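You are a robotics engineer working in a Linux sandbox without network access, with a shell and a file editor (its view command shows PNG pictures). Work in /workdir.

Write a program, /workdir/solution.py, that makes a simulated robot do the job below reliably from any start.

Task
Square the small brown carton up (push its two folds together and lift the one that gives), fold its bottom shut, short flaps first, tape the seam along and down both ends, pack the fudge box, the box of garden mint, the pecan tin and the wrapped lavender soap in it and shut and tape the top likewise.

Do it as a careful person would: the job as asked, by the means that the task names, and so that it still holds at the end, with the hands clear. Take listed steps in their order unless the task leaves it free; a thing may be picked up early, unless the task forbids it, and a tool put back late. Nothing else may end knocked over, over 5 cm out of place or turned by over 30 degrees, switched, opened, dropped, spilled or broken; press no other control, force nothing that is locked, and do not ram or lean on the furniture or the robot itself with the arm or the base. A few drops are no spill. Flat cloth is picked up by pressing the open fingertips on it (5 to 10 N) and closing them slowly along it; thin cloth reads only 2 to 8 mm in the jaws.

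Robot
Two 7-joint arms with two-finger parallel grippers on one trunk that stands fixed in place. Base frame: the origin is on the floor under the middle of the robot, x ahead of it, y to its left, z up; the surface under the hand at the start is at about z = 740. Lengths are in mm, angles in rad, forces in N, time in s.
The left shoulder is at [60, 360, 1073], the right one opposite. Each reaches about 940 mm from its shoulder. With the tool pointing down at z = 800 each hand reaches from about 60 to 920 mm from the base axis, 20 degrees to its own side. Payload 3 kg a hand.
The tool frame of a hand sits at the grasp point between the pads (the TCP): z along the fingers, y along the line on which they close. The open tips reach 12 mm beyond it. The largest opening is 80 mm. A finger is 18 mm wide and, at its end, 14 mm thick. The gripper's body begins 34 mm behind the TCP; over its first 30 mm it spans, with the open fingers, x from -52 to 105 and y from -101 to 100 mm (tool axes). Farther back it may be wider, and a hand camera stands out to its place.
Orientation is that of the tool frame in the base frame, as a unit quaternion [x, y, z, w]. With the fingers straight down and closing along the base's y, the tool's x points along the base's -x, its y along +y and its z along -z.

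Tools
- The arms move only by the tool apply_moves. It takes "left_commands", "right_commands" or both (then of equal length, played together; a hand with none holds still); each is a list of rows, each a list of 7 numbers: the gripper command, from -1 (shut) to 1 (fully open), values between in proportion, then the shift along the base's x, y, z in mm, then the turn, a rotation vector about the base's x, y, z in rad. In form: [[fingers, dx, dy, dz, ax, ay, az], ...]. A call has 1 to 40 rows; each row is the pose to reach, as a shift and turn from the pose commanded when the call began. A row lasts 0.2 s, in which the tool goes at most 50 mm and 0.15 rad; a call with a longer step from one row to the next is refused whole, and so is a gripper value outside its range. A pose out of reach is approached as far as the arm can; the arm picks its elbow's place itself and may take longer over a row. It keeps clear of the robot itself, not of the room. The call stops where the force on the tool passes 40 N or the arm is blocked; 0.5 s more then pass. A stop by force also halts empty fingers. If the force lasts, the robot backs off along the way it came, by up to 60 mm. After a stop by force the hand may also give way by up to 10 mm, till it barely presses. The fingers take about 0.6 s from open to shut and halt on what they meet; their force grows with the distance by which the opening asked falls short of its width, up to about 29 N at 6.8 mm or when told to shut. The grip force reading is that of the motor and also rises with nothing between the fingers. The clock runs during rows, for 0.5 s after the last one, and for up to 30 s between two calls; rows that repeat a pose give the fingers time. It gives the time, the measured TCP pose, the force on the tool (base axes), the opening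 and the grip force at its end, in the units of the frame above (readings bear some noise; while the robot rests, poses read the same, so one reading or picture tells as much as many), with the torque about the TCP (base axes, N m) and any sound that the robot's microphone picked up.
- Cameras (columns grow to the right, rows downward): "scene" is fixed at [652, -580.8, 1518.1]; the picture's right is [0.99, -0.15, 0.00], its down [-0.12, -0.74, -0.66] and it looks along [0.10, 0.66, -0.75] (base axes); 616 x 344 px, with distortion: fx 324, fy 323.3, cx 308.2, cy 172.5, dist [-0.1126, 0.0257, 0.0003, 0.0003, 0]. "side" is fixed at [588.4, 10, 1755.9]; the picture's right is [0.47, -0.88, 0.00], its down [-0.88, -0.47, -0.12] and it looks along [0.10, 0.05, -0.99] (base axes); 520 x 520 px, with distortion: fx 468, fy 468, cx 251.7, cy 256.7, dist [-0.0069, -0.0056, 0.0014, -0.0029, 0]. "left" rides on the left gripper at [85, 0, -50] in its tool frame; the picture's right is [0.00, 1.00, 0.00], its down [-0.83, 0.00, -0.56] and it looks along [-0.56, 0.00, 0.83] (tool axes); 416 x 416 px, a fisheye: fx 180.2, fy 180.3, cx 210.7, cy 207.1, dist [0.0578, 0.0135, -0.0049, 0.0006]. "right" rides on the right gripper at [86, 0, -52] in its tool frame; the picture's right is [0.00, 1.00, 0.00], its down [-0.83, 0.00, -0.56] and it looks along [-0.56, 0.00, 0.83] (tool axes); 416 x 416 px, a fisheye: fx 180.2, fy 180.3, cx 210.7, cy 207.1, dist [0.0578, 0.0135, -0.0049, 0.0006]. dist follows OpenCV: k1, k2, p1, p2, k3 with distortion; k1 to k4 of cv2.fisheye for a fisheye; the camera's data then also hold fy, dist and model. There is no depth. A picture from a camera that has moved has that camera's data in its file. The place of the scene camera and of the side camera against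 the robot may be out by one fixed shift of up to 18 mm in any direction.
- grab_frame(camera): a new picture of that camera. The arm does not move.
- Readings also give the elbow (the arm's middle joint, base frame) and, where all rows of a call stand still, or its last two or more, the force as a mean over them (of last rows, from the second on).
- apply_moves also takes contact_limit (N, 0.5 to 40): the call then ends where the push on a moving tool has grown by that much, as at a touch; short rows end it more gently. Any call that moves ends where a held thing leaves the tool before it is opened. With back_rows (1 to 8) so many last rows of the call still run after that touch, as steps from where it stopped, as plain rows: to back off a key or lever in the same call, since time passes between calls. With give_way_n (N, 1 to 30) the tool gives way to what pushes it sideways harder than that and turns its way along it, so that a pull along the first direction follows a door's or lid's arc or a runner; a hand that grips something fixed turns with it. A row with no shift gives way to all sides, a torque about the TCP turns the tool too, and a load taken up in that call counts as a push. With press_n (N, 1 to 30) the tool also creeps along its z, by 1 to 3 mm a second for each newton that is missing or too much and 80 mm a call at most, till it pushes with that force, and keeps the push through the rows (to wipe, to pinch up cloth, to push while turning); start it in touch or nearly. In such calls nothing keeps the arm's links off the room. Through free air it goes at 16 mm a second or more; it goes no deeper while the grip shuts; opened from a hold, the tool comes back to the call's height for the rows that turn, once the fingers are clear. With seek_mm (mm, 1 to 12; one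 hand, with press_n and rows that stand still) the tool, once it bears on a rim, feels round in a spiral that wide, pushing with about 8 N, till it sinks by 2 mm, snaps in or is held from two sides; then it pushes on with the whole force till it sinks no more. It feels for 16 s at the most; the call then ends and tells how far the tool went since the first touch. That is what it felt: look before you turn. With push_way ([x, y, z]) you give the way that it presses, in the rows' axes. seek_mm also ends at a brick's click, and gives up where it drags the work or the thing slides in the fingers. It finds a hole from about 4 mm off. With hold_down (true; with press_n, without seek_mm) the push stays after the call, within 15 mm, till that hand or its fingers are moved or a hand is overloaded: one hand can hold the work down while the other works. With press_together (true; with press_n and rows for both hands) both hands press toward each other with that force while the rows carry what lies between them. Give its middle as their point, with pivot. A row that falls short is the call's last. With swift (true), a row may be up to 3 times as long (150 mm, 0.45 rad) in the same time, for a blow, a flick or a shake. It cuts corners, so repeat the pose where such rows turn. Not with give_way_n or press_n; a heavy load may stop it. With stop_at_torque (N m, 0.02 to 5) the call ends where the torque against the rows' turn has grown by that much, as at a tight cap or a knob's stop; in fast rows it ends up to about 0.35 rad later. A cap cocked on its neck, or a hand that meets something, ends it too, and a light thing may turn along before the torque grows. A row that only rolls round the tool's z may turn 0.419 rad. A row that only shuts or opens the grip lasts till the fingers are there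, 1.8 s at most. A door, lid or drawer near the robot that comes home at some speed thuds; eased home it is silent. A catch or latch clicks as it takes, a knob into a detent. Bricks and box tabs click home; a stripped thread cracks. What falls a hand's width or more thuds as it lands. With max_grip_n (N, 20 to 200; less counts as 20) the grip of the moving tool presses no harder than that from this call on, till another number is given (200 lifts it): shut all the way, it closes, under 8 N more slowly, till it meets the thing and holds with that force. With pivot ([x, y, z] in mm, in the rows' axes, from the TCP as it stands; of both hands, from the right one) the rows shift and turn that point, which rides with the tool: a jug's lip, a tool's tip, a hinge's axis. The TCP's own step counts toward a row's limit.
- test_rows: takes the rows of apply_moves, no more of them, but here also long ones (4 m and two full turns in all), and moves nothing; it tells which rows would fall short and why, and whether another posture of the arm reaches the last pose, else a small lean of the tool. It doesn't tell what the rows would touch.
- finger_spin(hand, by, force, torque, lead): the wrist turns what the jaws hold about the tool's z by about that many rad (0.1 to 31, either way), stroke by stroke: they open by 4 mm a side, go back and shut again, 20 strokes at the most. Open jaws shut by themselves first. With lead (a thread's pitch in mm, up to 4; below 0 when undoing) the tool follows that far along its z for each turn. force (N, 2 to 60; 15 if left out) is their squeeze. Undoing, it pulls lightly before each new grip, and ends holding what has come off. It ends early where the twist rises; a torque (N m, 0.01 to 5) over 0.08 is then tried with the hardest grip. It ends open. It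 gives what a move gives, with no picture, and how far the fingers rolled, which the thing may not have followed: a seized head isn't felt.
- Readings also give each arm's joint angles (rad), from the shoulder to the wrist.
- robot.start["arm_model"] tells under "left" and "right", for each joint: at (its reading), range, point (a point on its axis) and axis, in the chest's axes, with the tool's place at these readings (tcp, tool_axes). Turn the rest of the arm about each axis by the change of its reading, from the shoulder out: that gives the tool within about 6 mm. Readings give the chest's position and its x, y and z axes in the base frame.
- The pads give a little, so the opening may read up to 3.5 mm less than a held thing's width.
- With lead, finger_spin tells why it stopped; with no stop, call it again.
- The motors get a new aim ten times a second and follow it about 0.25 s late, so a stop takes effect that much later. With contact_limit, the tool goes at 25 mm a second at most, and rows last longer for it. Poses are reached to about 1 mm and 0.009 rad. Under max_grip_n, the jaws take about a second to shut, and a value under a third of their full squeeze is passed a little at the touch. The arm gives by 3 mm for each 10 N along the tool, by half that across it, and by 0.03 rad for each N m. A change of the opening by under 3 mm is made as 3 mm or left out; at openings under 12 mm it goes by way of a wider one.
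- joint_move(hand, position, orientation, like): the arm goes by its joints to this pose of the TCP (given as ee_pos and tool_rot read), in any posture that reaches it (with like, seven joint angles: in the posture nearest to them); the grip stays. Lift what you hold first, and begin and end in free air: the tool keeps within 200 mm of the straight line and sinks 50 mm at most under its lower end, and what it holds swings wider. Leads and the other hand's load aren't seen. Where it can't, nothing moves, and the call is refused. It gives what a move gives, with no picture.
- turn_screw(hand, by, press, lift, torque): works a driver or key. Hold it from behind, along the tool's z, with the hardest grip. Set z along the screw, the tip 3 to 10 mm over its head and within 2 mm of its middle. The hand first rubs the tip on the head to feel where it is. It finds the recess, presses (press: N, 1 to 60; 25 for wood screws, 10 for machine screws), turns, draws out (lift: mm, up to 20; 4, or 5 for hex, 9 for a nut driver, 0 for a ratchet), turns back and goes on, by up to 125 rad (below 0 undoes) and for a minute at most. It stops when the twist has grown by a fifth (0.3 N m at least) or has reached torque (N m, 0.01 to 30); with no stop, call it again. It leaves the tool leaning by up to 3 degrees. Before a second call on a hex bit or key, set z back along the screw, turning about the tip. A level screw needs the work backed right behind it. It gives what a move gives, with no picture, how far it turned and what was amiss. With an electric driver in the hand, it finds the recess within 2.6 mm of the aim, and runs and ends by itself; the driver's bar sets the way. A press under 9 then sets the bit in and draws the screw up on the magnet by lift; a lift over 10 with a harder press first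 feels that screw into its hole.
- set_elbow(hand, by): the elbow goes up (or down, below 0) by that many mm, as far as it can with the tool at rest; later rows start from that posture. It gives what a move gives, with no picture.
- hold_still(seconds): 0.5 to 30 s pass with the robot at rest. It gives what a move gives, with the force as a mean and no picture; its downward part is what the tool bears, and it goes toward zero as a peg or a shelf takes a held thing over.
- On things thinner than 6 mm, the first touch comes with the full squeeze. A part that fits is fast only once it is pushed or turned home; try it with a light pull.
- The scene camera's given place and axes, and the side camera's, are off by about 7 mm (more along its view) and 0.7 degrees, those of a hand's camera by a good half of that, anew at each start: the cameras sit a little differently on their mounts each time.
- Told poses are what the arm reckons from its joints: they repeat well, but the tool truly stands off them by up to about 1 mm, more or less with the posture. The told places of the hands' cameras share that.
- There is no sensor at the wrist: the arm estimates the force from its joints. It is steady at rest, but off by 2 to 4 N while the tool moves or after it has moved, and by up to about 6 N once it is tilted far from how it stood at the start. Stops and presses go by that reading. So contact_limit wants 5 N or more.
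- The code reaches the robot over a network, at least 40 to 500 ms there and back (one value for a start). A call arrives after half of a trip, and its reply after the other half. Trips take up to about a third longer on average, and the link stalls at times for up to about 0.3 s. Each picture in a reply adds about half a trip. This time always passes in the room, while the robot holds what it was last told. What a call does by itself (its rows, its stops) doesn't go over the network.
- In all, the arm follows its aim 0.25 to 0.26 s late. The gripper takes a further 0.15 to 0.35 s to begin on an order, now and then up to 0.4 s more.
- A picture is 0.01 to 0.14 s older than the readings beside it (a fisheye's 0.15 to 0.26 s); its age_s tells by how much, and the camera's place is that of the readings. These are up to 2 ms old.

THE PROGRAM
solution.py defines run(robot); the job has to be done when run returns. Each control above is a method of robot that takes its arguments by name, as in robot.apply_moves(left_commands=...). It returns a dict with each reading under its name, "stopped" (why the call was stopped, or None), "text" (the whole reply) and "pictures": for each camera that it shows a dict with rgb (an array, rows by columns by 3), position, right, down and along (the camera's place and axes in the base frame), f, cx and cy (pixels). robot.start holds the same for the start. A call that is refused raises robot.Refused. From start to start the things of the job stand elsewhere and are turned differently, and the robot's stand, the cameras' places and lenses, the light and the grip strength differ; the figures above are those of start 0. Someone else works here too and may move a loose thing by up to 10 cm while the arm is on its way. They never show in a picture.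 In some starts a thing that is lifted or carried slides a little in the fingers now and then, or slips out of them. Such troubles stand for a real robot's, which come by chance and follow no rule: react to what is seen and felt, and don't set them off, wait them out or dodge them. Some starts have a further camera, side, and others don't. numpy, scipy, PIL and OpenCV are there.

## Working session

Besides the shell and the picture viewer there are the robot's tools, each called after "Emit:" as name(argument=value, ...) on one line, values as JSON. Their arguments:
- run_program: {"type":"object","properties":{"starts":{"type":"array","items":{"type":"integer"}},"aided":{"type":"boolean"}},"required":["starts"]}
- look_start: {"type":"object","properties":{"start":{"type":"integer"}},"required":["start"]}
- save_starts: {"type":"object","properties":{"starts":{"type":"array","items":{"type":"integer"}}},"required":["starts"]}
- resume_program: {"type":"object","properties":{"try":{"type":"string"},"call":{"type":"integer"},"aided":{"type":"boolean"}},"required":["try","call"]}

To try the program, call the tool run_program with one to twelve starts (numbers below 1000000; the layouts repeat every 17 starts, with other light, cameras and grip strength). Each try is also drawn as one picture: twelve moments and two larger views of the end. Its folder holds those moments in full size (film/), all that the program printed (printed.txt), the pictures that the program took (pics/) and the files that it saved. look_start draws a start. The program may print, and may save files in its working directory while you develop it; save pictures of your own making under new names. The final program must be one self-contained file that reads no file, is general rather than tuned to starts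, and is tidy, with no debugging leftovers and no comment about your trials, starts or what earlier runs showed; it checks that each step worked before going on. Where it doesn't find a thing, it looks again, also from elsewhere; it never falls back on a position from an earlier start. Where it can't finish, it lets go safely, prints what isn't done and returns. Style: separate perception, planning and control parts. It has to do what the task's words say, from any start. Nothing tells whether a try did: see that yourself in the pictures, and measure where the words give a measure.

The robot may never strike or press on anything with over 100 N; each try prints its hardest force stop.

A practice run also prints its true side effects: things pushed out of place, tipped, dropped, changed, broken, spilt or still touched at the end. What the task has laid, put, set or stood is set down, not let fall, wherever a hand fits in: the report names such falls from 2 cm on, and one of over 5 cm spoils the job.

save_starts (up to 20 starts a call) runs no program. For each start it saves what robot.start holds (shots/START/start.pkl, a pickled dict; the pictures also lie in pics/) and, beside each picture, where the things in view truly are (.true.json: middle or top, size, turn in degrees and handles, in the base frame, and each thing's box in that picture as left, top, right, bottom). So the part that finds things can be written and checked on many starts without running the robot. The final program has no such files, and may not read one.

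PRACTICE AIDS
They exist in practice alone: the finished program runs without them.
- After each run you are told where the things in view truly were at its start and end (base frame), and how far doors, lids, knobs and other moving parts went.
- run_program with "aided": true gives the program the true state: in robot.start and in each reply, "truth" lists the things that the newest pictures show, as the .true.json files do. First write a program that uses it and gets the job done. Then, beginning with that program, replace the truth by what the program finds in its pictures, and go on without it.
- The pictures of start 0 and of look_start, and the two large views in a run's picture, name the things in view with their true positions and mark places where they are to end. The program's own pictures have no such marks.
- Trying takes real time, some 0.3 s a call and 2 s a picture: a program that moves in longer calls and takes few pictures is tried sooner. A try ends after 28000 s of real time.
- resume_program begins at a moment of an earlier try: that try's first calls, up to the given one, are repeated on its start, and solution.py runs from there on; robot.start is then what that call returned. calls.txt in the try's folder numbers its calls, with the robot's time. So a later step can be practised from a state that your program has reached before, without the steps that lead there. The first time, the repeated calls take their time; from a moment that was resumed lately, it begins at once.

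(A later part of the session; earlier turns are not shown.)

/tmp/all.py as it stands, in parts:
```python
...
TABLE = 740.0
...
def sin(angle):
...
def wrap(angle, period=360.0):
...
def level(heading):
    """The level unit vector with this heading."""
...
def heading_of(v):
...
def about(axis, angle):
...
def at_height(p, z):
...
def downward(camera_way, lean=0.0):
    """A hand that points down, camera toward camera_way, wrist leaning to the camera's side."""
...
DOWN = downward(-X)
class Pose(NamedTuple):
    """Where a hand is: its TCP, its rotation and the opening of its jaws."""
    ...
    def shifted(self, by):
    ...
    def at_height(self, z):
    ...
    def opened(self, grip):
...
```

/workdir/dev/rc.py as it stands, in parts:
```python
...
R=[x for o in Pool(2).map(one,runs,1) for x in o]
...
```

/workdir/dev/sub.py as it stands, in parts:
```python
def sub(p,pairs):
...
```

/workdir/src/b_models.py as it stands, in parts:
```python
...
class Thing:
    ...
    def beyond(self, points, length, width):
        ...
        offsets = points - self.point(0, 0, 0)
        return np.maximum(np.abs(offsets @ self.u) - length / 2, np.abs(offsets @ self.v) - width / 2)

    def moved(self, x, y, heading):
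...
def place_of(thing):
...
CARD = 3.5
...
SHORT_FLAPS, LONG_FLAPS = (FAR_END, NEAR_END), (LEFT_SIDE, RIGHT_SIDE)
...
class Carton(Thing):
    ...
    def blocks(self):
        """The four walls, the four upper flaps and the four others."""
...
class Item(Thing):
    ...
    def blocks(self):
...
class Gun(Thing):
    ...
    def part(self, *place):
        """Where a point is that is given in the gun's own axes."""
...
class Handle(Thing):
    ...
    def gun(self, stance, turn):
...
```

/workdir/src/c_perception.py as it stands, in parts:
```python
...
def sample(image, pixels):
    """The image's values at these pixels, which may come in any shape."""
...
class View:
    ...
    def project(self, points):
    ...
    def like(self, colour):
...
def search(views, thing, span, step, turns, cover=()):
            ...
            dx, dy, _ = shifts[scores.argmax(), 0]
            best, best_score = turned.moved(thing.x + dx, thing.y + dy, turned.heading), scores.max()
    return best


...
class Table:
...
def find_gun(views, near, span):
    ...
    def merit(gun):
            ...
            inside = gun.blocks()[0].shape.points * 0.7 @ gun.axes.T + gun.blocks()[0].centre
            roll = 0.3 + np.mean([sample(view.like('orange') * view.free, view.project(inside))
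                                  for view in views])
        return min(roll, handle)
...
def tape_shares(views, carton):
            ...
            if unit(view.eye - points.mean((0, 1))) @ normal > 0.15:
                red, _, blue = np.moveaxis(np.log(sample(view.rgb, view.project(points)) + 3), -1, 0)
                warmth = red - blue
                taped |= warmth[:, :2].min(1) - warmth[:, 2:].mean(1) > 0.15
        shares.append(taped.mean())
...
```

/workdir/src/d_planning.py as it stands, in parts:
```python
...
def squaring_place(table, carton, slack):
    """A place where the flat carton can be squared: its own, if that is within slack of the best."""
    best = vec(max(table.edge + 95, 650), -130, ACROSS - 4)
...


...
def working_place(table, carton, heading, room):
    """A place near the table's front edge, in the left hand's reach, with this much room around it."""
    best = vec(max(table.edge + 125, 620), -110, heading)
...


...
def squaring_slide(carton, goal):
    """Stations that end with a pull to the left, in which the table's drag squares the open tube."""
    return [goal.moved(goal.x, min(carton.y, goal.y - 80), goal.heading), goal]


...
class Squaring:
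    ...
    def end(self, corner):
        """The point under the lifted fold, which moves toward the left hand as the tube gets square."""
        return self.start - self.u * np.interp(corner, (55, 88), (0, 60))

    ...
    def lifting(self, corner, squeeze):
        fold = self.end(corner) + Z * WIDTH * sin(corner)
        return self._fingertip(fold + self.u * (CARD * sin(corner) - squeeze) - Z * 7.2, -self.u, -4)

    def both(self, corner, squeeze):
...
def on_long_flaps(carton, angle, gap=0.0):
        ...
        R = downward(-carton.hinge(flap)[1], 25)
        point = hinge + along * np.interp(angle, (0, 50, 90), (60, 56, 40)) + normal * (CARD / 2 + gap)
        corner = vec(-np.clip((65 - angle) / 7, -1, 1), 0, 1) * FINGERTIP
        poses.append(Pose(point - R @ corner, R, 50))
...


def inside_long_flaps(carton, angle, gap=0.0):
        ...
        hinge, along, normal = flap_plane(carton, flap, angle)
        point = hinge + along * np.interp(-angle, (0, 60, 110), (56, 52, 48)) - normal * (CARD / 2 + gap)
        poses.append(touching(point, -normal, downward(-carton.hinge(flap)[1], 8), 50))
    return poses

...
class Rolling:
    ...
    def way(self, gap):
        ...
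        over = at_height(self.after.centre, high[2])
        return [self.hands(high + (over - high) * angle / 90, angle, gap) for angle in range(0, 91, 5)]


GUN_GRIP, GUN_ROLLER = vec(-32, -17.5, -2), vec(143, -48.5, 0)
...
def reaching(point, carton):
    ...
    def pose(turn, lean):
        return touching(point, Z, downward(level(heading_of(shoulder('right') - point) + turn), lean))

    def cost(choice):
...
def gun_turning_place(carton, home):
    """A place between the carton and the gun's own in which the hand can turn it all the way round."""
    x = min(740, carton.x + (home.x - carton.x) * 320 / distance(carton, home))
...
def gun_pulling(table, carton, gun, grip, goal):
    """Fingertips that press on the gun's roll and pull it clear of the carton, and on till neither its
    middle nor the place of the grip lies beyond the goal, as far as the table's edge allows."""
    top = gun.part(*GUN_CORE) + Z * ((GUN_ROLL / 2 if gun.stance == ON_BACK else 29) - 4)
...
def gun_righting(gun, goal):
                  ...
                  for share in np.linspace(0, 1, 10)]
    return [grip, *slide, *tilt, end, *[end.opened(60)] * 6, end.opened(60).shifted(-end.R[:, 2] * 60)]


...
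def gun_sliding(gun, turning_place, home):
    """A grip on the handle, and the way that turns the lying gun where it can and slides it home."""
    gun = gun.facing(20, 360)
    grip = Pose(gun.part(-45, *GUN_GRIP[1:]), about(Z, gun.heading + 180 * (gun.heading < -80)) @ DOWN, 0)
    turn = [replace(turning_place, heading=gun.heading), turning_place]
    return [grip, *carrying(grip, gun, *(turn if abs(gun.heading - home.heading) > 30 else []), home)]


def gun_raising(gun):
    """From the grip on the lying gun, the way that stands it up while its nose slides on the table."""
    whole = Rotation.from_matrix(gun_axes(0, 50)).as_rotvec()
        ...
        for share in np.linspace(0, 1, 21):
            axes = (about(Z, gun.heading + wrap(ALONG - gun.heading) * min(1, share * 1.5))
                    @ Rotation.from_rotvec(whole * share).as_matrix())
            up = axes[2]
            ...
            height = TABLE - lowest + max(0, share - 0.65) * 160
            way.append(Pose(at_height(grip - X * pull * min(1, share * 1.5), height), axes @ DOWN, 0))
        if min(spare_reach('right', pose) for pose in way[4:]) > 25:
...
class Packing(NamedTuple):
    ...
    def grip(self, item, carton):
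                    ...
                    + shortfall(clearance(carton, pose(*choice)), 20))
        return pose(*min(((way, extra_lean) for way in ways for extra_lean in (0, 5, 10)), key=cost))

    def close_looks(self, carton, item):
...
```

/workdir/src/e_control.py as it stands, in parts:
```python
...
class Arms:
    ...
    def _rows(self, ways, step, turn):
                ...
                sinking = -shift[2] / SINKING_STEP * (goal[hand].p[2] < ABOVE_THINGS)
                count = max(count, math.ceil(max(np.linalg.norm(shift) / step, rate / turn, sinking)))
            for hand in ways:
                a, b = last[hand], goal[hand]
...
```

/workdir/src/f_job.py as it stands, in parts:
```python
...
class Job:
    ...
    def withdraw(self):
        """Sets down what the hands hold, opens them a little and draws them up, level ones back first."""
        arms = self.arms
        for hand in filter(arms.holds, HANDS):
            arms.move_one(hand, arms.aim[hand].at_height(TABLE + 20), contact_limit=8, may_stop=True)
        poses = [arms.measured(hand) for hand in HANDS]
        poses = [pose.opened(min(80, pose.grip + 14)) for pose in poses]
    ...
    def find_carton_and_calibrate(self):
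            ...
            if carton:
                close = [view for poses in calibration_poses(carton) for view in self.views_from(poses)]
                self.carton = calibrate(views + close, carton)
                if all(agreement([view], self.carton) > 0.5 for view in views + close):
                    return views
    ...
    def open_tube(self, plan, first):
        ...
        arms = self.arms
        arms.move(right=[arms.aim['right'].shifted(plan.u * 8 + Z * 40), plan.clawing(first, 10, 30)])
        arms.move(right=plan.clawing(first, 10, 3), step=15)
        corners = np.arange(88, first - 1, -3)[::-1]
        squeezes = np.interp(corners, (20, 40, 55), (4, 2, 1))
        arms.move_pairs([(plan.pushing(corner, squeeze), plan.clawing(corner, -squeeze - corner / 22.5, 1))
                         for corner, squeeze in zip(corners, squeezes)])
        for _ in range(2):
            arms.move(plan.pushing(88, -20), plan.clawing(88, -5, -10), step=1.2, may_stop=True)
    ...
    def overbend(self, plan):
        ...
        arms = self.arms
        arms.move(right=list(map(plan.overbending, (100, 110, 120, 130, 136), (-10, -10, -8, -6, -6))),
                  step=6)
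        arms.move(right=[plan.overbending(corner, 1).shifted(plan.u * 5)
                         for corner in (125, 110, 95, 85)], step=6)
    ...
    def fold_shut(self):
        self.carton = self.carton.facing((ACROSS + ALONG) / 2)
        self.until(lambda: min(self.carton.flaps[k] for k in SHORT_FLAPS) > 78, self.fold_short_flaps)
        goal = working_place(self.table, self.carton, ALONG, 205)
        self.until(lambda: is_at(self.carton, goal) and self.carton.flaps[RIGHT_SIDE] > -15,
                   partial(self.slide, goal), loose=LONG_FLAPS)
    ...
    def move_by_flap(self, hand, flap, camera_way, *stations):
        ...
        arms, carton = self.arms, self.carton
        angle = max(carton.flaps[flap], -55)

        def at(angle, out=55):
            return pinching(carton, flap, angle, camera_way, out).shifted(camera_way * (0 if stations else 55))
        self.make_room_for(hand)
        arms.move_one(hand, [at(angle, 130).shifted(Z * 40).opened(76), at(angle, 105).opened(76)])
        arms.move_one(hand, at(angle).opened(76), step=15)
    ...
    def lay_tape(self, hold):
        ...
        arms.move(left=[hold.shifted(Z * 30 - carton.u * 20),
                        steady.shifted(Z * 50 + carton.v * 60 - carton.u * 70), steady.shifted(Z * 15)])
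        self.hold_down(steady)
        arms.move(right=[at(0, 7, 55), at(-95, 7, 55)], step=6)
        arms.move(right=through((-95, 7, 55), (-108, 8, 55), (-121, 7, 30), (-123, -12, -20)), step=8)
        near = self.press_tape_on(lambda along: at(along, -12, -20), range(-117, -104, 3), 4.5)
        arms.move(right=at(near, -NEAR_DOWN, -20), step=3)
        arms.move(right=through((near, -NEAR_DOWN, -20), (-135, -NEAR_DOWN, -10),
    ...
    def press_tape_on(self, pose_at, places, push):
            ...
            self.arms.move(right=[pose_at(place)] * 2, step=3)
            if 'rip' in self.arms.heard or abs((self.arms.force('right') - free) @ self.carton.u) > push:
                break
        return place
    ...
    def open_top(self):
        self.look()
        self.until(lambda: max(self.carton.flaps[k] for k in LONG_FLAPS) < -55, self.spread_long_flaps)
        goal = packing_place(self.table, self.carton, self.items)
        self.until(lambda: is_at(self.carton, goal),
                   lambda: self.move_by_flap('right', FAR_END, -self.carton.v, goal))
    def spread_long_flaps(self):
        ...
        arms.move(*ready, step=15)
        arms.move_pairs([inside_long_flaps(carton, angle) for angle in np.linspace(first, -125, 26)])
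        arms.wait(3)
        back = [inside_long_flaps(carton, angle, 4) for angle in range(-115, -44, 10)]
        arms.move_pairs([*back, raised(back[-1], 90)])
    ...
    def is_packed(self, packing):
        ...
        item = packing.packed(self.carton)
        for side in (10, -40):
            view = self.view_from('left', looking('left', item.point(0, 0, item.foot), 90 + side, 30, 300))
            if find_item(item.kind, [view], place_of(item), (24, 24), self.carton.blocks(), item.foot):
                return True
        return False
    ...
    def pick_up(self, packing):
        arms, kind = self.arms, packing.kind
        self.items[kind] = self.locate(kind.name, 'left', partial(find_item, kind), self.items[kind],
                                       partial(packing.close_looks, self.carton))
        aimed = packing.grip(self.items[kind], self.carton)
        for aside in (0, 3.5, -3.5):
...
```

```bash
cd /workdir/dev; cat > p.py <<'E'
from sub import *
sub('src/b_models.py',[
("""        return np.maximum(np.abs(offsets @ self.u) - length / 2, np.abs(offsets @ self.v) - width / 2)
""","""        along, across = np.abs(offsets @ self.u), np.abs(offsets @ self.v)
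        return np.maximum(along - length / 2, across - width / 2)
""")])
sub('src/c_perception.py',[
("""            best, best_score = turned.moved(thing.x + dx, thing.y + dy, turned.heading), scores.max()
""","""            best = turned.moved(thing.x + dx, thing.y + dy, turned.heading)
            best_score = scores.max()
"""),
("""                red, _, blue = np.moveaxis(np.log(sample(view.rgb, view.project(points)) + 3), -1, 0)
                warmth = red - blue
""","""                colours = np.log(sample(view.rgb, view.project(points)) + 3)
                warmth = colours[..., 0] - colours[..., 2]
"""),
("roll = 0.3 + np.mean([sample(view.like('orange') * view.free, view.project(inside))\n                                  for view in views])",
 "roll = 0.41 + np.mean([sample(view.like('orange') * view.free, view.project(inside))\n                                   for view in views])"),
])
sub('src/d_planning.py',[
('"""A place where the flat carton can be squared: its own, if that is within slack of the best."""',
 '"""A place for squaring the flat carton: its own, if that is within slack of the best."""'),
('"""A place near the table\'s front edge, in the left hand\'s reach, with this much room around it."""',
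 '"""A place near the table\'s front edge, in the left hand\'s reach, with this much room."""'),
('"""Stations that end with a pull to the left, in which the table\'s drag squares the open tube."""',
 '"""Stations that end with a pull to the left, in which the table\'s drag squares the tube."""'),
('"""The point under the lifted fold, which moves toward the left hand as the tube gets square."""',
 '"""The point under the lifted fold; it moves toward the left hand as the tube opens."""'),
("""        return self._fingertip(fold + self.u * (CARD * sin(corner) - squeeze) - Z * 7.2, -self.u, -4)
""","""        outward = CARD * sin(corner) - squeeze
        return self._fingertip(fold + self.u * outward - Z * 7.2, -self.u, -4)
"""),
("""        point = hinge + along * np.interp(angle, (0, 50, 90), (60, 56, 40)) + normal * (CARD / 2 + gap)
""","""        reach = np.interp(angle, (0, 50, 90), (60, 56, 40))
        point = hinge + along * reach + normal * (CARD / 2 + gap)
"""),
("""        point = hinge + along * np.interp(-angle, (0, 60, 110), (56, 52, 48)) - normal * (CARD / 2 + gap)
""","""        reach = np.interp(-angle, (0, 60, 110), (56, 52, 48))
        point = hinge + along * reach - normal * (CARD / 2 + gap)
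"""),
("""        return [self.hands(high + (over - high) * angle / 90, angle, gap) for angle in range(0, 91, 5)]
""","""        return [self.hands(high + (over - high) * angle / 90, angle, gap)
                for angle in range(0, 91, 5)]
"""),
("""        return touching(point, Z, downward(level(heading_of(shoulder('right') - point) + turn), lean))
""","""        camera_way = level(heading_of(shoulder('right') - point) + turn)
        return touching(point, Z, downward(camera_way, lean))
"""),
('"""A place between the carton and the gun\'s own in which the hand can turn it all the way round."""',
 '"""A place between the carton and the gun\'s own in which the hand can turn it right round."""'),
('''"""Fingertips that press on the gun's roll and pull it clear of the carton, and on till neither its
    middle nor the place of the grip lies beyond the goal, as far as the table's edge allows."""''',
 '''"""Fingertips that press on the gun's roll and pull it clear of the carton, and on till neither
    its middle nor the place of the grip lies beyond the goal, as far as the table's edge allows."""'''),
("""    return [grip, *slide, *tilt, end, *[end.opened(60)] * 6, end.opened(60).shifted(-end.R[:, 2] * 60)]
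""","""    release = end.opened(60)
    return [grip, *slide, *tilt, end, *[release] * 6, release.shifted(-release.R[:, 2] * 60)]
"""),
('"""A grip on the handle, and the way that turns the lying gun where it can and slides it home."""',
 '"""A grip on the handle, and the way that turns the lying gun, if need be, and slides it home."""'.replace(', if need be,','')),
("""    grip = Pose(gun.part(-45, *GUN_GRIP[1:]), about(Z, gun.heading + 180 * (gun.heading < -80)) @ DOWN, 0)
    turn = [replace(turning_place, heading=gun.heading), turning_place]
    return [grip, *carrying(grip, gun, *(turn if abs(gun.heading - home.heading) > 30 else []), home)]
""","""    twist = gun.heading + 180 * (gun.heading < -80)
    grip = Pose(gun.part(-45, *GUN_GRIP[1:]), about(Z, twist) @ DOWN, 0)
    stations = [home]
    if abs(gun.heading - home.heading) > 30:
        stations = [replace(turning_place, heading=gun.heading), turning_place, home]
    return [grip, *carrying(grip, gun, *stations)]
"""),
('"""From the grip on the lying gun, the way that stands it up while its nose slides on the table."""',
 '"""From the grip on the lying gun, the way that stands it up with its nose on the table."""'),
("""            axes = (about(Z, gun.heading + wrap(ALONG - gun.heading) * min(1, share * 1.5))
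""","""            early = min(1, share * 1.5)
            axes = (about(Z, gun.heading + wrap(ALONG - gun.heading) * early)
"""),
("grip - X * pull * min(1, share * 1.5), height)","grip - X * pull * early, height)"),
("""        return pose(*min(((way, extra_lean) for way in ways for extra_lean in (0, 5, 10)), key=cost))
""","""        choices = [(way, extra_lean) for way in ways for extra_lean in (0, 5, 10)]
        return pose(*min(choices, key=cost))
"""),
])
sub('src/e_control.py',[
("""                count = max(count, math.ceil(max(np.linalg.norm(shift) / step, rate / turn, sinking)))
""","""                needed = max(np.linalg.norm(shift) / step, rate / turn, sinking)
                count = max(count, math.ceil(needed))
""")])
sub('src/f_job.py',[
('"""Sets down what the hands hold, opens them a little and draws them up, level ones back first."""',
 '"""Sets down what the hands hold, opens them a little and draws them away and up."""'),
("""            arms.move_one(hand, arms.aim[hand].at_height(TABLE + 20), contact_limit=8, may_stop=True)
""","""            low = arms.aim[hand].at_height(TABLE + 20)
            arms.move_one(hand, low, contact_limit=8, may_stop=True)
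"""),
("""                close = [view for poses in calibration_poses(carton) for view in self.views_from(poses)]
""","""                close = [view for poses in calibration_poses(carton)
                         for view in self.views_from(poses)]
"""),
("""        arms.move(right=[arms.aim['right'].shifted(plan.u * 8 + Z * 40), plan.clawing(first, 10, 30)])
""","""        arms.move(right=[arms.aim['right'].shifted(plan.u * 8 + Z * 40),
                         plan.clawing(first, 10, 30)])
"""),
("""        arms.move_pairs([(plan.pushing(corner, squeeze), plan.clawing(corner, -squeeze - corner / 22.5, 1))
""","""        arms.move_pairs([(plan.pushing(corner, squeeze),
                          plan.clawing(corner, -squeeze - corner / 22.5, 1))
"""),
("""        arms.move(right=list(map(plan.overbending, (100, 110, 120, 130, 136), (-10, -10, -8, -6, -6))),
                  step=6)
""","""        corners, heights = (100, 110, 120, 130, 136), (-10, -10, -8, -6, -6)
        arms.move(right=list(map(plan.overbending, corners, heights)), step=6)
"""),
("""        self.until(lambda: min(self.carton.flaps[k] for k in SHORT_FLAPS) > 78, self.fold_short_flaps)
""","""        self.until(lambda: min(self.carton.flaps[k] for k in SHORT_FLAPS) > 78,
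                   self.fold_short_flaps)
"""),
("""        angle = max(carton.flaps[flap], -55)

        def at(angle, out=55):
            return pinching(carton, flap, angle, camera_way, out).shifted(camera_way * (0 if stations else 55))
""","""        angle = max(carton.flaps[flap], -55)
        off_middle = camera_way * (0 if stations else 55)

        def at(angle, out=55):
            return pinching(carton, flap, angle, camera_way, out).shifted(off_middle)
"""),
("""                        steady.shifted(Z * 50 + carton.v * 60 - carton.u * 70), steady.shifted(Z * 15)])
""","""                        steady.shifted(Z * 50 + carton.v * 60 - carton.u * 70),
                        steady.shifted(Z * 15)])
"""),
("""        arms.move(right=through((-95, 7, 55), (-108, 8, 55), (-121, 7, 30), (-123, -12, -20)), step=8)
""","""        arms.move(right=through((-95, 7, 55), (-108, 8, 55), (-121, 7, 30), (-123, -12, -20)),
                  step=8)
"""),
("""            if 'rip' in self.arms.heard or abs((self.arms.force('right') - free) @ self.carton.u) > push:
""","""            felt = abs((self.arms.force('right') - free) @ self.carton.u)
            if 'rip' in self.arms.heard or felt > push:
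"""),
("""        self.until(lambda: max(self.carton.flaps[k] for k in LONG_FLAPS) < -55, self.spread_long_flaps)
""","""        self.until(lambda: max(self.carton.flaps[k] for k in LONG_FLAPS) < -55,
                   self.spread_long_flaps)
"""),
("""        arms.move_pairs([inside_long_flaps(carton, angle) for angle in np.linspace(first, -125, 26)])
""","""        arms.move_pairs([inside_long_flaps(carton, angle)
                         for angle in np.linspace(first, -125, 26)])
"""),
("""        for side in (10, -40):
            view = self.view_from('left', looking('left', item.point(0, 0, item.foot), 90 + side, 30, 300))
            if find_item(item.kind, [view], place_of(item), (24, 24), self.carton.blocks(), item.foot):
""","""        target, cover = item.point(0, 0, item.foot), self.carton.blocks()
        for side in (100, 50):
            view = self.view_from('left', looking('left', target, side, 30, 300))
            if find_item(item.kind, [view], target, (24, 24), cover, item.foot):
"""),
("""        self.items[kind] = self.locate(kind.name, 'left', partial(find_item, kind), self.items[kind],
                                       partial(packing.close_looks, self.carton))
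""","""        self.items[kind] = self.locate(kind.name, 'left', partial(find_item, kind),
                                       self.items[kind], partial(packing.close_looks, self.carton))
"""),
])
E
python p.py; cd ..; awk 'length>100 {print FILENAME":"FNR": "$0}' src/*.py; diff <(cat bak/pre_final/*.py) <(cat src/*.py) | grep -c '^>'; cd dev; time python rc.py 88 gun
```

```text
73
g 762 a percentiles [ 0.  0.  0. 88.]
   ('088.20', 85) 2 views back plate up: plate up [-2.2  1.9  0.8] a0.83[0.52, 0.97]
   ('088.20', 90) 2 views back plate up: plate up [-2.8  2.   1.2] a0.84[0.7, 0.91]
   ('088.20', 135) 2 views back on its plate: on its plate [ 5.4 -1.1 -0.2] a0.85[0.82, 0.87]
   ('089.20', 85) 2 views back plate up: plate up [-2.2  1.9  0.8] a0.83[0.52, 0.97]
   ('089.20', 90) 2 views back plate up: plate up [-2.9  2.1  1.1] a0.84[0.69, 0.91]
   ('096.64', 107) 2 views back on its back: None [-96.6 292.2] a0.00None
   ('096.64', 109) 1 views back on its back: on its back [ 9.5 -2.8 -1.4] a0.57[0.38, 0.71]
   ('096.64', 114) 2 views back on its back: on its back [ 0.3  0.3 -0.7] a0.55[0.29, 0.72]
   ('096.64', 125) 2 views back on its back: on its back [ 1.1  0.4 -1.3] a0.59[0.34, 0.76]
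   ('096.64', 130) 2 views back on its back: on its back [ 1.   0.2 -0.2] a0.55[0.25, 0.75]
   ('096.64', 141) 2 views back on its plate: None [-91.8 235.3] a0.00None
   ('097.52', 105) 2 views back on its plate: None [-91.4 288.4] a0.00None
   ('097.52', 107) 1 views back on its plate: None [-84.6 -16.1] a0.00None
   ('097.54', 160) 2 views back on its plate: None [-127.8   77.1] a0.00None
   ('097.54', 162) 1 views back on its plate: None [-130.3  -78.3] a0.00None
   ('097.54', 164) 1 views back on its plate: None [-179.3  -18.7] a0.00None
   ('097.54', 166) 1 views back on its plate: None [ -40.5 -138.8] a0.00None
   ('097.63', 143) 2 views back on its plate: None [ 54.5 231.5] a0.00None
   ('097.64', 110) 2 views back plate up: plate up [0.9 1.5 0.3] a0.83[0.64, 0.84]
   ('097.64', 115) 2 views back plate up: plate up [ 5.8 -3.1 -0.2] a0.83[0.62, 0.85]
   ('097.64', 125) 2 views back plate up: plate up [ 5.  -4.7 -1. ] a0.67[0.59, 0.66]
   ('097.64', 135) 2 views back plate up: plate up [ 5.5 -2.  -0.2] a0.82[0.66, 0.82]
   ('097.64', 145) 2 views back plate up: plate up [ 4.7 -4.5 -0.3] a0.71[0.67, 0.69]
   ('097.64', 147) 1 views back plate up: None [ 106.1 -261.2] a0.00None
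   ('097.64', 149) 1 views back plate up: plate up [ 0.5  0.9 -0.2] a0.89[0.67, 0.92]
   ('097.64', 154) 2 views back plate up: plate up [ 4.1 -2.3  0.4] a0.87[0.59, 0.9]
   ('097.64', 164) 2 views back plate up: plate up [ 4.5 -3.  -0.9] a0.90[0.64, 0.92]
   ('097.64', 174) 2 views back plate up: plate up [ 0.6 -0.2 -0.1] a0.90[0.68, 0.91]
   ('097.64', 184) 2 views back plate up: plate up [1.  0.8 0.6] a0.84[0.69, 0.83]
   ('098.51', 140) 2 views back on its back: None [-81.7 203.5] a0.00None
   ('098.51', 142) 1 views back on its back: on its back [-1.7  2.9 -2.3] a0.60[0.27, 0.84]
   ('098.51', 147) 2 views back on its back: on its back [ 1.5 -0.8 -0.7] a0.54[0.26, 0.72]
   ('098.51', 158) 2 views back plate up: plate up [-7.3  3.3 -0.5] a0.84[0.57, 0.96]
   ('098.51', 163) 2 views back plate up: plate up [-4.7  0.7 -0.6] a0.89[0.69, 0.98]
   ('098.51', 174) 2 views back plate up: plate up [ 0.4 -1.  -1.2] a0.85[0.66, 0.94]
   ('098.51', 230) 2 views back on its plate: None [-97.3 244.4] a0.00None
   ('098.51', 338) 2 views back plate up: plate up [-5.3 -2.7 -0.6] a0.69[0.62, 0.67]
   ('098.51', 340) 1 views back plate up: plate up [-3.5 -5.7 -0.6] a0.76[0.62, 0.75]
   ('098.51', 345) 2 views back plate up: None [193.7  28.9] a0.00None
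   ('098.51', 347) 1 views back plate up: plate up [-4.1 -7.  -0.6] a0.75[0.61, 0.74]
   ('098.51', 352) 2 views back plate up: None [194.3  29.2] a0.00None
   ('098.51', 354) 1 views back plate up: plate up [-6.5 -3.4 -1.2] a0.75[0.62, 0.74]
   ('098.52', 107) 2 views back plate up: plate up [-3.4 -2.5  0.2] a0.72[0.55, 0.8]
   ('098.52', 112) 2 views back plate up: plate up [-7.9 -4.1  0.9] a0.83[0.7, 0.89]
   ('098.52', 123) 2 views back plate up: plate up [-6.7 -3.1  0.8] a0.80[0.68, 0.86]
   ('098.52', 134) 2 views back plate up: plate up [-5.9 -2.5  0.2] a0.80[0.68, 0.85]
   ('098.52', 145) 2 views back plate up: plate up [ 1.7 -0.2 -0.8] a0.83[0.66, 0.91]
   ('098.52', 156) 2 views back plate up: plate up [-4.7 -1.7  0.1] a0.81[0.65, 0.88]
   ('098.52', 167) 2 views back plate up: plate up [ 1.8 -0.5 -1.2] a0.86[0.66, 0.95]
   ('098.52', 178) 2 views back plate up: plate up [-4.4 -2.6  0.5] a0.82[0.68, 0.88]
   ('098.54', 107) 2 views back on its back: on its back [ 1.  -0.6 -1.4] a0.53[0.23, 0.73]
   ('098.54', 112) 2 views back on its back: on its back [ 1.6 -1.  -0.3] a0.52[0.22, 0.73]
   ('098.54', 123) 2 views back plate up: None [-138.7   88.8] a0.00None
   ('098.54', 125) 1 views back plate up: plate up [-3.2 -0.5  0.5] a0.93[0.67, 0.98]
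   ('098.54', 130) 2 views back plate up: plate up [-3.8  2.5  0.3] a0.91[0.7, 1.0]
   ('098.54', 183) 2 views back on its back: on its back [-5.   6.4 -1.9] a0.56[0.22, 0.8]
   ('098.54', 188) 2 views back on its back: on its back [ 1.5 -0.6  0.8] a0.51[0.16, 0.74]
   ('098.54', 199) 2 views back plate up: None [-132.5   87.6] a0.00None
   ('098.54', 201) 1 views back plate up: plate up [0.5 2.2 0.7] a0.94[0.7, 0.96]
   ('098.54', 206) 2 views back plate up: plate up [-3.9  1.4  0.7] a0.82[0.67, 0.89]
   ('098.54', 220) 2 views back on its back: None [-139.3   25.5] a0.00None
   ('098.54', 222) 1 views back on its back: on its back [23.4 -2.6 -5.5] a0.58[0.42, 0.69]
   ('098.54', 227) 2 views back on its back: None [-101.6   77.6] a0.00None
   ('098.54', 229) 1 views back on its back: on its back [23.6 -2.5 -5.6] a0.56[0.39, 0.68]
   ('098.54', 234) 2 views back on its back: on its back [-1.8  0.4 -0.9] a0.44[0.38, 0.48]
   ('098.54', 245) 2 views back on its back: on its back [25.8 -7.6 -7.2] a0.56[0.33, 0.71]
   ('098.54', 247) 1 views back on its back: None [-284.2 -226.2] a0.00None
   ('098.54', 249) 1 views back on its back: None [-331.9 -165.3] a0.00None
   ('098.54', 251) 1 views back on its back: None [-193.6 -286.9] a0.00None
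   ('098.56', 118) 2 views back on its back: None [-171.5   55.3] a0.00None
   ('098.56', 123) 2 views back on its back: on its back [-1.7  1.8 -0. ] a0.61[0.47, 0.71]
   ('098.56', 134) 2 views back on its back: on its back [-1.9  4.1 -0.7] a0.61[0.38, 0.77]
   ('098.56', 136) 1 views back on its back: on its back [-3.8 -1.6 -0.8] a0.59[0.46, 0.69]
   ('098.56', 141) 2 views back on its back: on its back [-1.9  2.3 -0.7] a0.62[0.46, 0.72]
   ('098.56', 152) 2 views back on its back: on its back [-1.6  4.2 -0.9] a0.59[0.33, 0.78]
   ('098.56', 154) 1 views back on its back: None [-173.6 -273.7] a0.00None
   ('098.56', 156) 1 views back on its back: None [-224.  -216.6] a0.00None
   ('098.56', 158) 1 views back on its back: on its back [-4.3 -4.3 -1.6] a0.37[0.23, 0.47]
   ('098.56', 163) 2 views back on its back: on its back [-2.5  2.1 -0.7] a0.67[0.54, 0.75]
   ('098.56', 174) 2 views back on its back: None [-75.1  76. ] a0.00None
   ('098.56', 176) 1 views back on its back: None [-174.3 -274. ] a0.00None
   ('098.56', 178) 1 views back on its back: None [-225.7 -214.6] a0.00None
   ('098.56', 180) 1 views back on its back: None [ -85.3 -333.7] a0.00None
   ('098.60', 108) 2 views back on its back: None [ 15.5 221.9] a0.00None
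   ('098.60', 110) 1 views back on its back: on its back [18.3  5.4  0.4] a0.65[0.33, 0.88]
   ('098.60', 115) 2 views back on its back: None [10.7 46. ] a0.00None
   ('098.60', 117) 1 views back on its back: on its back [19.1  4.4  0.4] a0.67[0.4, 0.88]
   ('098.60', 122) 2 views back on its back: on its back [ 2.9 -2.9  2.8] a0.36[0.14, 0.54]
   ('098.62', 114) 2 views back on its back: on its back [-1.2  1.8  0.1] a0.61[0.17, 0.85]
   ('098.62', 119) 2 views back on its back: on its back [-0.1  1.4  0.4] a0.59[0.42, 0.71]
   ('098.62', 192) 2 views back plate up: None [-38.9 248.7] a0.00None
   ('098.62', 194) 1 views back plate up: plate up [-1.3 -4.1  0.5] a0.89[0.65, 0.92]
   ('098.62', 199) 2 views back plate up: plate up [-0.4 -2.4 -0.3] a0.90[0.72, 0.98]
   ('098.62', 210) 2 views back plate up: plate up [ 0.2  3.5 -1. ] a0.84[0.67, 0.92]
   ('098.62', 267) 2 views back on its back: None [ 91.8 317.1] a0.00None
   ('098.62', 269) 1 views back on its back: on its back [-120.4   53.     8. ] a0.30[-0.01, 0.53]
   ('098.62', 274) 2 views back on its back: None [106.5   4. ] a0.00None
   ('098.62', 276) 1 views back on its back: None [94.  56.4] a0.00None
   ('098.62', 278) 1 views back on its back: on its plate [136.4 -11.1   7.1] a0.70[0.7, 0.7]
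   ('098.62', 283) 2 views back on its back: None [108.7  72.7] a0.00None
   ('098.62', 285) 1 views back on its back: None [93.7 56.4] a0.00None
   ('098.62', 287) 1 views back on its back: on its plate [136.7 -10.3   6.4] a0.69[0.73, 0.67]
   ('098.63', 109) 2 views back plate up: plate up [-5.2 -5.1  0.4] a0.79[0.7, 0.83]
   ('098.63', 114) 2 views back plate up: plate up [-5.8 -3.6  0.9] a0.81[0.68, 0.87]
   ('098.63', 126) 2 views back plate up: plate up [ 1.4 -1.  -0.3] a0.87[0.66, 0.96]
   ('098.63', 137) 2 views back plate up: plate up [ 1.7 -1.  -0.3] a0.83[0.58, 0.93]
   ('098.63', 148) 2 views back plate up: plate up [-6.3 -3.7  0.4] a0.81[0.64, 0.88]
   ('098.63', 159) 2 views back plate up: plate up [-4.1 -3.8  0.4] a0.81[0.67, 0.88]
   ('098.63', 170) 2 views back plate up: plate up [-4.5 -3.6  0.2] a0.81[0.66, 0.88]
   ('098.63', 183) 2 views back plate up: plate up [-3.8 -3.2  0. ] a0.80[0.65, 0.87]
   ('098.64', 105) 2 views back on its plate: on its plate [-5.5 -0.7  0.2] a0.75[0.58, 0.78]
   ('098.64', 153) 2 views back plate up: None [ 59.7 299.1] a0.00None
   ('098.64', 155) 1 views back plate up: plate up [ 0.5 -6.3  0.6] a0.94[0.69, 0.97]
   ('098.64', 160) 2 views back plate up: plate up [-1.8 -3.7 -0. ] a0.80[0.73, 0.83]
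   ('098.64', 171) 2 views back plate up: plate up [-1.4 -4.6  0.5] a0.81[0.68, 0.87]
   ('098.64', 227) 2 views back on its back: None [-53.5 239.4] a0.00None
   ('098.64', 229) 1 views back on its back: on its back [-0.9 -0.7 -0.2] a0.64[0.25, 0.91]
   ('098.64', 234) 2 views back on its back: on its back [-0.   1.  -0.7] a0.53[0.17, 0.78]
   ('098.64', 245) 2 views back plate up: plate up [-6.6 -2.3  0.5] a0.90[0.74, 0.98]
   ('098.64', 256) 2 views back plate up: plate up [-0.1  1.5 -0.6] a0.84[0.67, 0.92]
   ('098.64', 312) 2 views back on its back: None [ 73.7 296.7] a0.00None
   ('098.64', 314) 1 views back on its back: on its back [27.1 -1.5 -1.1] a0.47[0.22, 0.68]
   ('098.64', 316) 1 views back on its back: None [-8.1 73.8] a0.00None
   ('098.64', 318) 1 views back on its back: None [131.  -45.4] a0.00None
   ('099.52', 144) 2 views back on its back: on its back [-0.7  4.2 -3.6] a0.50[-0.02, 0.76]
   ('099.52', 149) 2 views back on its back: on its back [ 1.1 -1.9 -0.5] a0.57[0.31, 0.74]
   ('099.52', 160) 2 views back on its back: on its back [ 1.4 -2.5 -0.1] a0.56[0.31, 0.72]
   ('099.52', 171) 2 views back on its back: on its back [ 0.5 -1.6 -0.3] a0.60[0.37, 0.74]
   ('099.52', 182) 2 views back on its back: on its back [ 1.5 -2.1 -0.1] a0.61[0.41, 0.73]
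   ('099.52', 193) 2 views back on its back: on its back [ 0.3 -2.6  0.1] a0.57[0.35, 0.71]
   ('099.52', 206) 2 views back on its back: on its back [-42.7  16.6  -0. ] a0.33[0.06, 0.51]
   ('099.52', 208) 1 views back on its back: None [-169.6 -489.9] a0.00None
   ('099.52', 210) 1 views back on its back: None [-217.4 -432.7] a0.00None
   ('099.52', 212) 1 views back on its back: None [ -77.9 -551.7] a0.00None
   ('099.54', 107) 2 views back on its back: None [-54.6 129.1] a0.00None
   ('099.54', 112) 2 views back on its back: on its back [1.9 0.2 0.2] a0.47[0.06, 0.76]
   ('099.54', 123) 2 views back plate up: plate up [-4.8  0.3 -0.2] a0.87[0.65, 0.96]
   ('099.54', 134) 2 views back plate up: plate up [ 2.3  0.8 -1. ] a0.85[0.67, 0.93]
   ('099.54', 188) 2 views back on its back: on its back [-24.3  24.6  -5.5] a0.33[0.08, 0.5]
   ('099.54', 193) 2 views back on its back: on its back [ 2.3 -0.6 -0.2] a0.51[0.13, 0.77]
   ('099.54', 204) 2 views back plate up: plate up [-4.6  1.3  0.6] a0.87[0.66, 0.97]
   ('099.54', 300) 2 views back on its back: None [202.9 161.5] a0.00None
   ('099.54', 302) 1 views back on its back: on its back [-12.9  13.1  -2.5] a0.54[0.31, 0.71]
   ('099.54', 307) 2 views back on its back: None [164.5  45.4] a0.00None
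   ('099.54', 309) 1 views back on its back: on its back [-12.9  10.5  -0.7] a0.52[0.26, 0.73]
   ('099.54', 314) 2 views back on its back: None [164.5  48.3] a0.00None
   ('099.54', 325) 2 views back on its back: on its back [-0.2  0.7  0.2] a0.58[0.39, 0.77]
   ('099.54', 330) 2 views back on its back: None [151.7  24.1] a0.00None
   ('099.54', 332) 1 views back on its back: on its back [-11.7   0.3  -0.6] a0.59[0.38, 0.78]
   ('099.54', 337) 2 views back on its back: None [154.4  34.6] a0.00None
   ('099.54', 339) 1 views back on its back: on its back [-7.1 -2.1  0.8] a0.64[0.42, 0.83]
   ('099.56', 116) 2 views back plate up: None [-153.2   47.6] a0.00None
   ('099.56', 118) 1 views back plate up: plate up [-9.3  1.8 -0.2] a0.93[0.62, 0.99]
   ('099.56', 123) 2 views back plate up: plate up [-6.   5.1  0.1] a0.82[0.66, 0.89]
   ('099.60', 112) 2 views back on its back: None [-37.6 231.2] a0.00None
   ('099.60', 114) 1 views back on its back: None [-61.8  35.8] a0.00None
   ('099.60', 116) 1 views back on its back: None [-111.6   94.7] a0.00None
   ('099.60', 118) 1 views back on its back: None [ 26.7 -24.3] a0.00None
   ('099.63', 115) 2 views back on its plate: None [226.1 146.2] a0.00None
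   ('099.63', 122) 2 views back on its plate: on its back [-41.8  22.3  18.7] a0.32[0.05, 0.51]
   ('099.63', 132) 2 views back on its plate: on its back [-42.   19.   19.7] a0.32[0.04, 0.52]
   ('099.63', 142) 2 views back on its plate: None [198.2 -48.4] a0.00None
   ('099.63', 152) 2 views back on its plate: on its back [-50.5  33.3  19.4] a0.29[0.04, 0.46]
   ('099.63', 162) 2 views back on its plate: on its back [-42.   21.7  19. ] a0.31[0.05, 0.5]
   ('099.63', 172) 2 views back on its plate: on its back [-42.2  20.1  19.6] a0.31[0.05, 0.51]
   ('099.63', 182) 2 views back on its plate: on its back [-52.1  31.6  20.3] a0.30[0.06, 0.46]
   ('099.64', 109) 2 views back on its back: on its back [ 1.8  1.3 -0.5] a0.57[0.42, 0.67]
   ('099.64', 120) 2 views back on its back: on its back [-2.4  1.1  0.4] a0.60[0.44, 0.7]
   ('099.64', 131) 2 views back on its back: on its back [-1.5  0.4  0.6] a0.64[0.47, 0.75]
   ('099.64', 142) 2 views back on its back: on its back [-2.1  0.5  0.3] a0.62[0.39, 0.77]
   ('099.64', 207) 2 views back on its back: None [ -4.2 396.4] a0.00None
   ('099.64', 209) 1 views back on its back: None [-34.3 117.5] a0.00None
   ('099.64', 211) 1 views back on its back: None [-84.2 176.9] a0.00None
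   ('099.64', 213) 1 views back on its back: None [55.  57.8] a0.00None
   ('100.52', 104) 2 views back on its plate: None [-50.5 281.1] a0.00None
   ('100.52', 180) 2 views back on its back: None [-43.  175.7] a0.00None
   ('100.52', 182) 1 views back on its back: on its back [-5.1  0.4  0.3] a0.56[0.19, 0.84]
   ('100.52', 187) 2 views back on its back: on its back [ 0.2 -0.8 -0.2] a0.50[0.1, 0.76]
   ('100.52', 198) 2 views back on its back: on its back [ 0.7 -1.2 -0.5] a0.53[0.18, 0.78]
   ('100.52', 203) 2 views back on its back: on its back [ 0.5 -1.8  0.4] a0.51[0.2, 0.74]
   ('100.52', 270) 2 views back plate up: plate up [-4.1 -5.3 -0.5] a0.68[0.69, 0.68]
   ('100.52', 275) 2 views back plate up: plate up [ 1.4 -3.   0.7] a0.86[0.73, 0.91]
   ('100.52', 286) 2 views back plate up: plate up [ 2.1 -0.4 -0.7] a0.81[0.67, 0.87]
   ('100.52', 299) 2 views back plate up: plate up [-2.  -3.5 -0.1] a0.83[0.57, 0.95]
   ('100.56', 110) 2 views back on its back: on its back [-1.2  2.1 -0.8] a0.51[0.24, 0.76]
   ('100.56', 115) 2 views back on its back: on its back [-2.6  2.  -0.2] a0.61[0.39, 0.74]
   ('100.56', 126) 2 views back on its back: on its back [-3.   1.8  0.7] a0.60[0.31, 0.79]
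   ('100.56', 131) 2 views back on its back: on its back [-1.5  2.5  0.3] a0.66[0.5, 0.76]
   ('100.56', 142) 2 views back on its back: on its back [11.7 -3.6  1.3] a0.42[0.22, 0.55]
   ('100.56', 244) 2 views back on its back: on its back [-2.   3.  -0.8] a0.51[0.22, 0.77]
   ('100.56', 249) 2 views back on its back: on its back [-2.3  1.7 -0.7] a0.58[0.35, 0.72]
   ('100.56', 260) 2 views back on its back: on its back [-3.2  2.8  0.7] a0.58[0.28, 0.77]
   ('100.56', 265) 2 views back on its back: on its back [-1.5  2.7  0. ] a0.67[0.49, 0.79]
   ('100.56', 276) 2 views back on its back: on its back [-1.7  3.1  0.6] a0.66[0.5, 0.77]
   ('100.56', 287) 2 views back on its back: on its back [-1.3  1.3  0.1] a0.54[0.28, 0.71]
   ('100.56', 298) 2 views back on its back: None [ 87.2 -39.4] a0.00None
   ('100.56', 300) 1 views back on its back: None [-213.8 -293. ] a0.00None
   ('100.56', 302) 1 views back on its back: None [-264.3 -234.4] a0.00None
   ('100.56', 304) 1 views back on its back: None [-124.2 -354.3] a0.00None
   ('100.60', 107) 2 views back on its plate: None [-121.   245.4] a0.00None
   ('100.60', 168) 2 views back on its back: on its back [-11.8  19.   -9.6] a0.34[0.08, 0.49]
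   ('100.60', 173) 2 views back on its back: on its back [2.6 0.8 1.3] a0.50[0.19, 0.72]
   ('100.60', 184) 2 views back on its back: None [-85.3  50.4] a0.00None
   ('100.60', 186) 1 views back on its back: on its back [1.1 4.6 1.6] a0.66[0.42, 0.82]
   ('100.60', 191) 2 views back on its back: on its back [2.8 0.8 0. ] a0.41[0.32, 0.48]
   ('100.60', 301) 2 views back plate up: plate up [-4.3 -1.8  0.3] a0.73[0.66, 0.76]
   ('100.60', 306) 2 views back plate up: plate up [-1.7 -1.7  1.1] a0.90[0.7, 0.98]
   ('100.60', 317) 2 views back plate up: plate up [4.1 1.5 0. ] a0.84[0.67, 0.92]
   ('100.63', 120) 2 views back plate up: plate up [-3.4 -4.3  0.7] a0.81[0.69, 0.87]
   ('100.63', 125) 2 views back plate up: plate up [-3.3 -4.6  0.6] a0.85[0.7, 0.92]
   ('100.63', 136) 2 views back plate up: plate up [ 2.  -0.1 -0.7] a0.86[0.66, 0.95]
   ('100.63', 147) 2 views back plate up: plate up [ 1.7 -0.9 -0.7] a0.82[0.6, 0.92]
   ('100.63', 205) 2 views back on its back: None [-15.9 168.7] a0.00None
   ('100.63', 207) 1 views back on its back: on its back [1.6 0.2 0.5] a0.50[0.09, 0.82]
   ('100.63', 212) 2 views back on its back: on its back [ 1.3 -1.6  0.5] a0.56[0.3, 0.73]
   ('100.63', 223) 2 views back plate up: plate up [-5.  -1.2  0.2] a0.81[0.66, 0.88]
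   ('100.63', 228) 2 views back plate up: plate up [-5.8 -1.1  0.6] a0.84[0.66, 0.91]
   ('100.63', 239) 2 views back plate up: plate up [ 0.8 -1.5 -0.2] a0.85[0.66, 0.93]
   ('100.63', 250) 2 views back plate up: plate up [ 1.6 -1.7 -0.4] a0.83[0.62, 0.93]
   ('100.63', 261) 2 views back plate up: plate up [-4.7 -2.7  0.6] a0.86[0.63, 0.96]
   ('100.63', 316) 2 views back on its back: on its back [ 0.6 -2.2 -0.2] a0.60[0.39, 0.73]
   ('100.63', 321) 2 views back on its back: on its back [ 1.4 -2.   0.5] a0.54[0.29, 0.72]
   ('100.63', 332) 2 views back on its back: on its back [ 0.5 -2.3  0.5] a0.65[0.47, 0.78]
   ('100.63', 343) 2 views back on its back: on its back [-0.1 -2.7  0.5] a0.63[0.51, 0.72]
   ('100.63', 354) 2 views back on its back: on its back [ 0.2 -1.8 -0. ] a0.68[0.58, 0.75]
   ('100.63', 365) 2 views back on its back: on its back [-0.6 -2.7 -0. ] a0.52[0.25, 0.76]
   ('100.63', 370) 2 views back on its back: on its back [ 0.6 -2.5  0.2] a0.67[0.58, 0.72]
   ('100.63', 381) 2 views back on its back: on its back [ 0.8 -2.5  0.6] a0.66[0.61, 0.7]
   ('100.63', 392) 2 views back plate up: plate up [-0.9  7.8  0.9] a0.80[0.64, 0.88]
   ('100.64', 105) 2 views back on its plate: None [-134.9  232.4] a0.00None
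   ('100.64', 169) 2 views back on its back: on its back [4.5 1.3 0.1] a0.54[0.25, 0.74]
   ('100.64', 180) 2 views back on its back: on its back [-3.4  2.   0.9] a0.64[0.47, 0.75]
   ('100.64', 191) 2 views back on its back: on its back [ 2.5 -2.1 -0.2] a0.58[0.44, 0.67]
   ('100.64', 202) 2 views back on its back: on its back [-2.   1.6  0.7] a0.59[0.39, 0.72]
   ('100.64', 213) 2 views back on its back: None [ 85.4 -43.4] a0.00None
   ('100.64', 215) 1 views back on its back: None [-179.5 -469.3] a0.00None
   ('100.64', 217) 1 views back on its back: None [-229.1 -409.4] a0.00None
   ('100.64', 219) 1 views back on its back: None [ -90.8 -528.4] a0.00None
   ('101.64', 146) 2 views back on its back: on its back [-3.1  1.4 -0.2] a0.65[0.49, 0.76]
   ('102.52', 155) 2 views back on its back: None [-32.9 206.3] a0.00None
   ('102.52', 157) 1 views back on its back: on its back [-2.8  0.2  0.6] a0.60[0.21, 0.88]
   ('102.52', 162) 2 views back on its back: on its back [ 0.3 -0.8  0.4] a0.51[0.13, 0.77]
   ('102.52', 173) 2 views back on its back: on its back [ 3.7 -9.8  6.2] a0.40[0.18, 0.63]
   ('102.52', 175) 1 views back on its back: on its back [ -8.3 -15.8   7.9] a0.48[0.02, 0.8]
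   ('102.52', 177) 1 views back on its back: on its back [ 2.8 -1.2  0.8] a0.60[0.14, 0.92]
   ('102.52', 179) 1 views back on its back: None [  69.4 -259.3] a0.00None
   ('102.54', 107) 2 views back on its back: None [-68.6 119.6] a0.00None
   ('102.54', 109) 1 views back on its back: on its back [14.1  0.3 -0.1] a0.54[0.35, 0.67]
   ('102.54', 114) 2 views back on its back: on its back [ 1.8 -0.3 -0.1] a0.52[0.18, 0.74]
   ('102.54', 125) 2 views back on its back: on its back [0.9 0.7 1. ] a0.53[0.21, 0.76]
   ('102.54', 130) 2 views back on its back: on its back [ 1.2 -0.6  0.4] a0.48[0.13, 0.71]
   ('102.54', 193) 2 views back on its back: on its back [ 5.7 -5.9 -3.5] a0.34[0.09, 0.58]
   ('102.54', 198) 2 views back on its back: on its back [-1.  -0.1  0.3] a0.61[0.48, 0.7]
   ('102.54', 258) 2 views back on its back: on its back [ 1.2 -0.8 -0.5] a0.59[0.36, 0.73]
   ('102.54', 263) 2 views back on its back: on its back [ 1.7 -0.3  0.1] a0.51[0.19, 0.72]
   ('102.54', 274) 2 views back plate up: plate up [-5.6 -1.5  0.3] a0.78[0.66, 0.83]
   ('102.54', 279) 2 views back plate up: plate up [-5.3 -1.5  0.6] a0.81[0.66, 0.88]
   ('102.54', 334) 2 views back plate up: None [-149.    23.3] a0.00None
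   ('102.54', 336) 1 views back plate up: plate up [-2.   1.2  0.4] a0.94[0.68, 0.98]
   ('102.54', 341) 2 views back plate up: plate up [-4.   2.3  1.1] a0.85[0.7, 0.91]
   ('102.56', 173) 2 views back plate up: plate up [-4.7  3.6  0. ] a0.83[0.73, 0.87]
   ('102.56', 178) 2 views back plate up: plate up [-7.5  3.1 -0.5] a0.80[0.64, 0.87]
   ('102.56', 237) 2 views back on its back: on its back [-2.1  3.1 -0.4] a0.53[0.22, 0.8]
   ('102.56', 242) 2 views back on its back: on its back [-1.9  2.8 -0.2] a0.60[0.42, 0.71]
   ('102.56', 254) 2 views back on its plate: on its plate [-2.   5.3  0.2] a0.87[0.99, 0.8]
   ('102.63', 119) 2 views back on its back: None [  4.5 175.7] a0.00None
   ('102.63', 121) 1 views back on its back: on its back [-0.2 -2.1 -0.5] a0.51[0.02, 0.88]
   ('102.63', 123) 1 views back on its back: on its back [-9.6 -3.2 -0.6] a0.60[0.33, 0.78]
   ('102.63', 128) 2 views back on its back: on its back [ 0.4 -2.2 -0.5] a0.58[0.3, 0.76]
   ('102.63', 139) 2 views back on its back: on its back [-6.1 -1.   0.4] a0.63[0.36, 0.81]
   ('102.63', 144) 2 views back on its back: on its back [ 0.4 -1.8  0.3] a0.53[0.29, 0.7]
   ('102.63', 155) 2 views back on its back: on its back [-1.4 -1.3 -0.1] a0.63[0.33, 0.84]
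   ('102.63', 160) 2 views back on its back: on its back [ 1.5 -2.1  0.2] a0.55[0.31, 0.71]
   ('102.63', 171) 2 views back on its back: on its back [-4.2 -0.2 -0.3] a0.63[0.34, 0.82]
   ('102.63', 176) 2 views back on its back: on its back [ 0.5 -1.7 -0.3] a0.59[0.38, 0.75]
   ('102.63', 187) 2 views back on its back: on its back [-3.4  0.  -0.4] a0.65[0.39, 0.82]
   ('102.63', 192) 2 views back on its back: on its back [ 0.9 -2.2 -0.1] a0.60[0.4, 0.76]
   ('102.63', 203) 2 views back on its back: on its back [-6.4  0.2  0.1] a0.65[0.46, 0.77]
   ('102.63', 208) 2 views back on its back: on its back [ 1.  -1.6 -0.4] a0.61[0.42, 0.74]
   ('102.63', 219) 2 views back on its back: on its back [ 1.  -2.2  0.2] a0.55[0.29, 0.75]
   ('102.63', 224) 2 views back on its back: on its back [ 1.8 -2.2  0.1] a0.57[0.31, 0.76]
   ('102.63', 235) 2 views back on its back: None [91.4 57.7] a0.00None
   ('102.63', 240) 2 views back on its back: on its back [ 0.7 -2.2 -0.4] a0.59[0.36, 0.78]
   ('102.63', 251) 2 views back on its back: None [106.   51.6] a0.00None
   ('102.63', 253) 1 views back on its back: on its back [ -8.9 -17.    9.1] a0.50[0.17, 0.74]
   ('102.63', 258) 2 views back on its back: None [53.7 47.3] a0.00None
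   ('102.63', 260) 1 views back on its back: None [   6. -223.] a0.00None
   ('102.63', 265) 2 views back on its back: None [53.7 47.3] a0.00None
real	5m28.630s
user	9m48.940s
sys	0m18.703s
```

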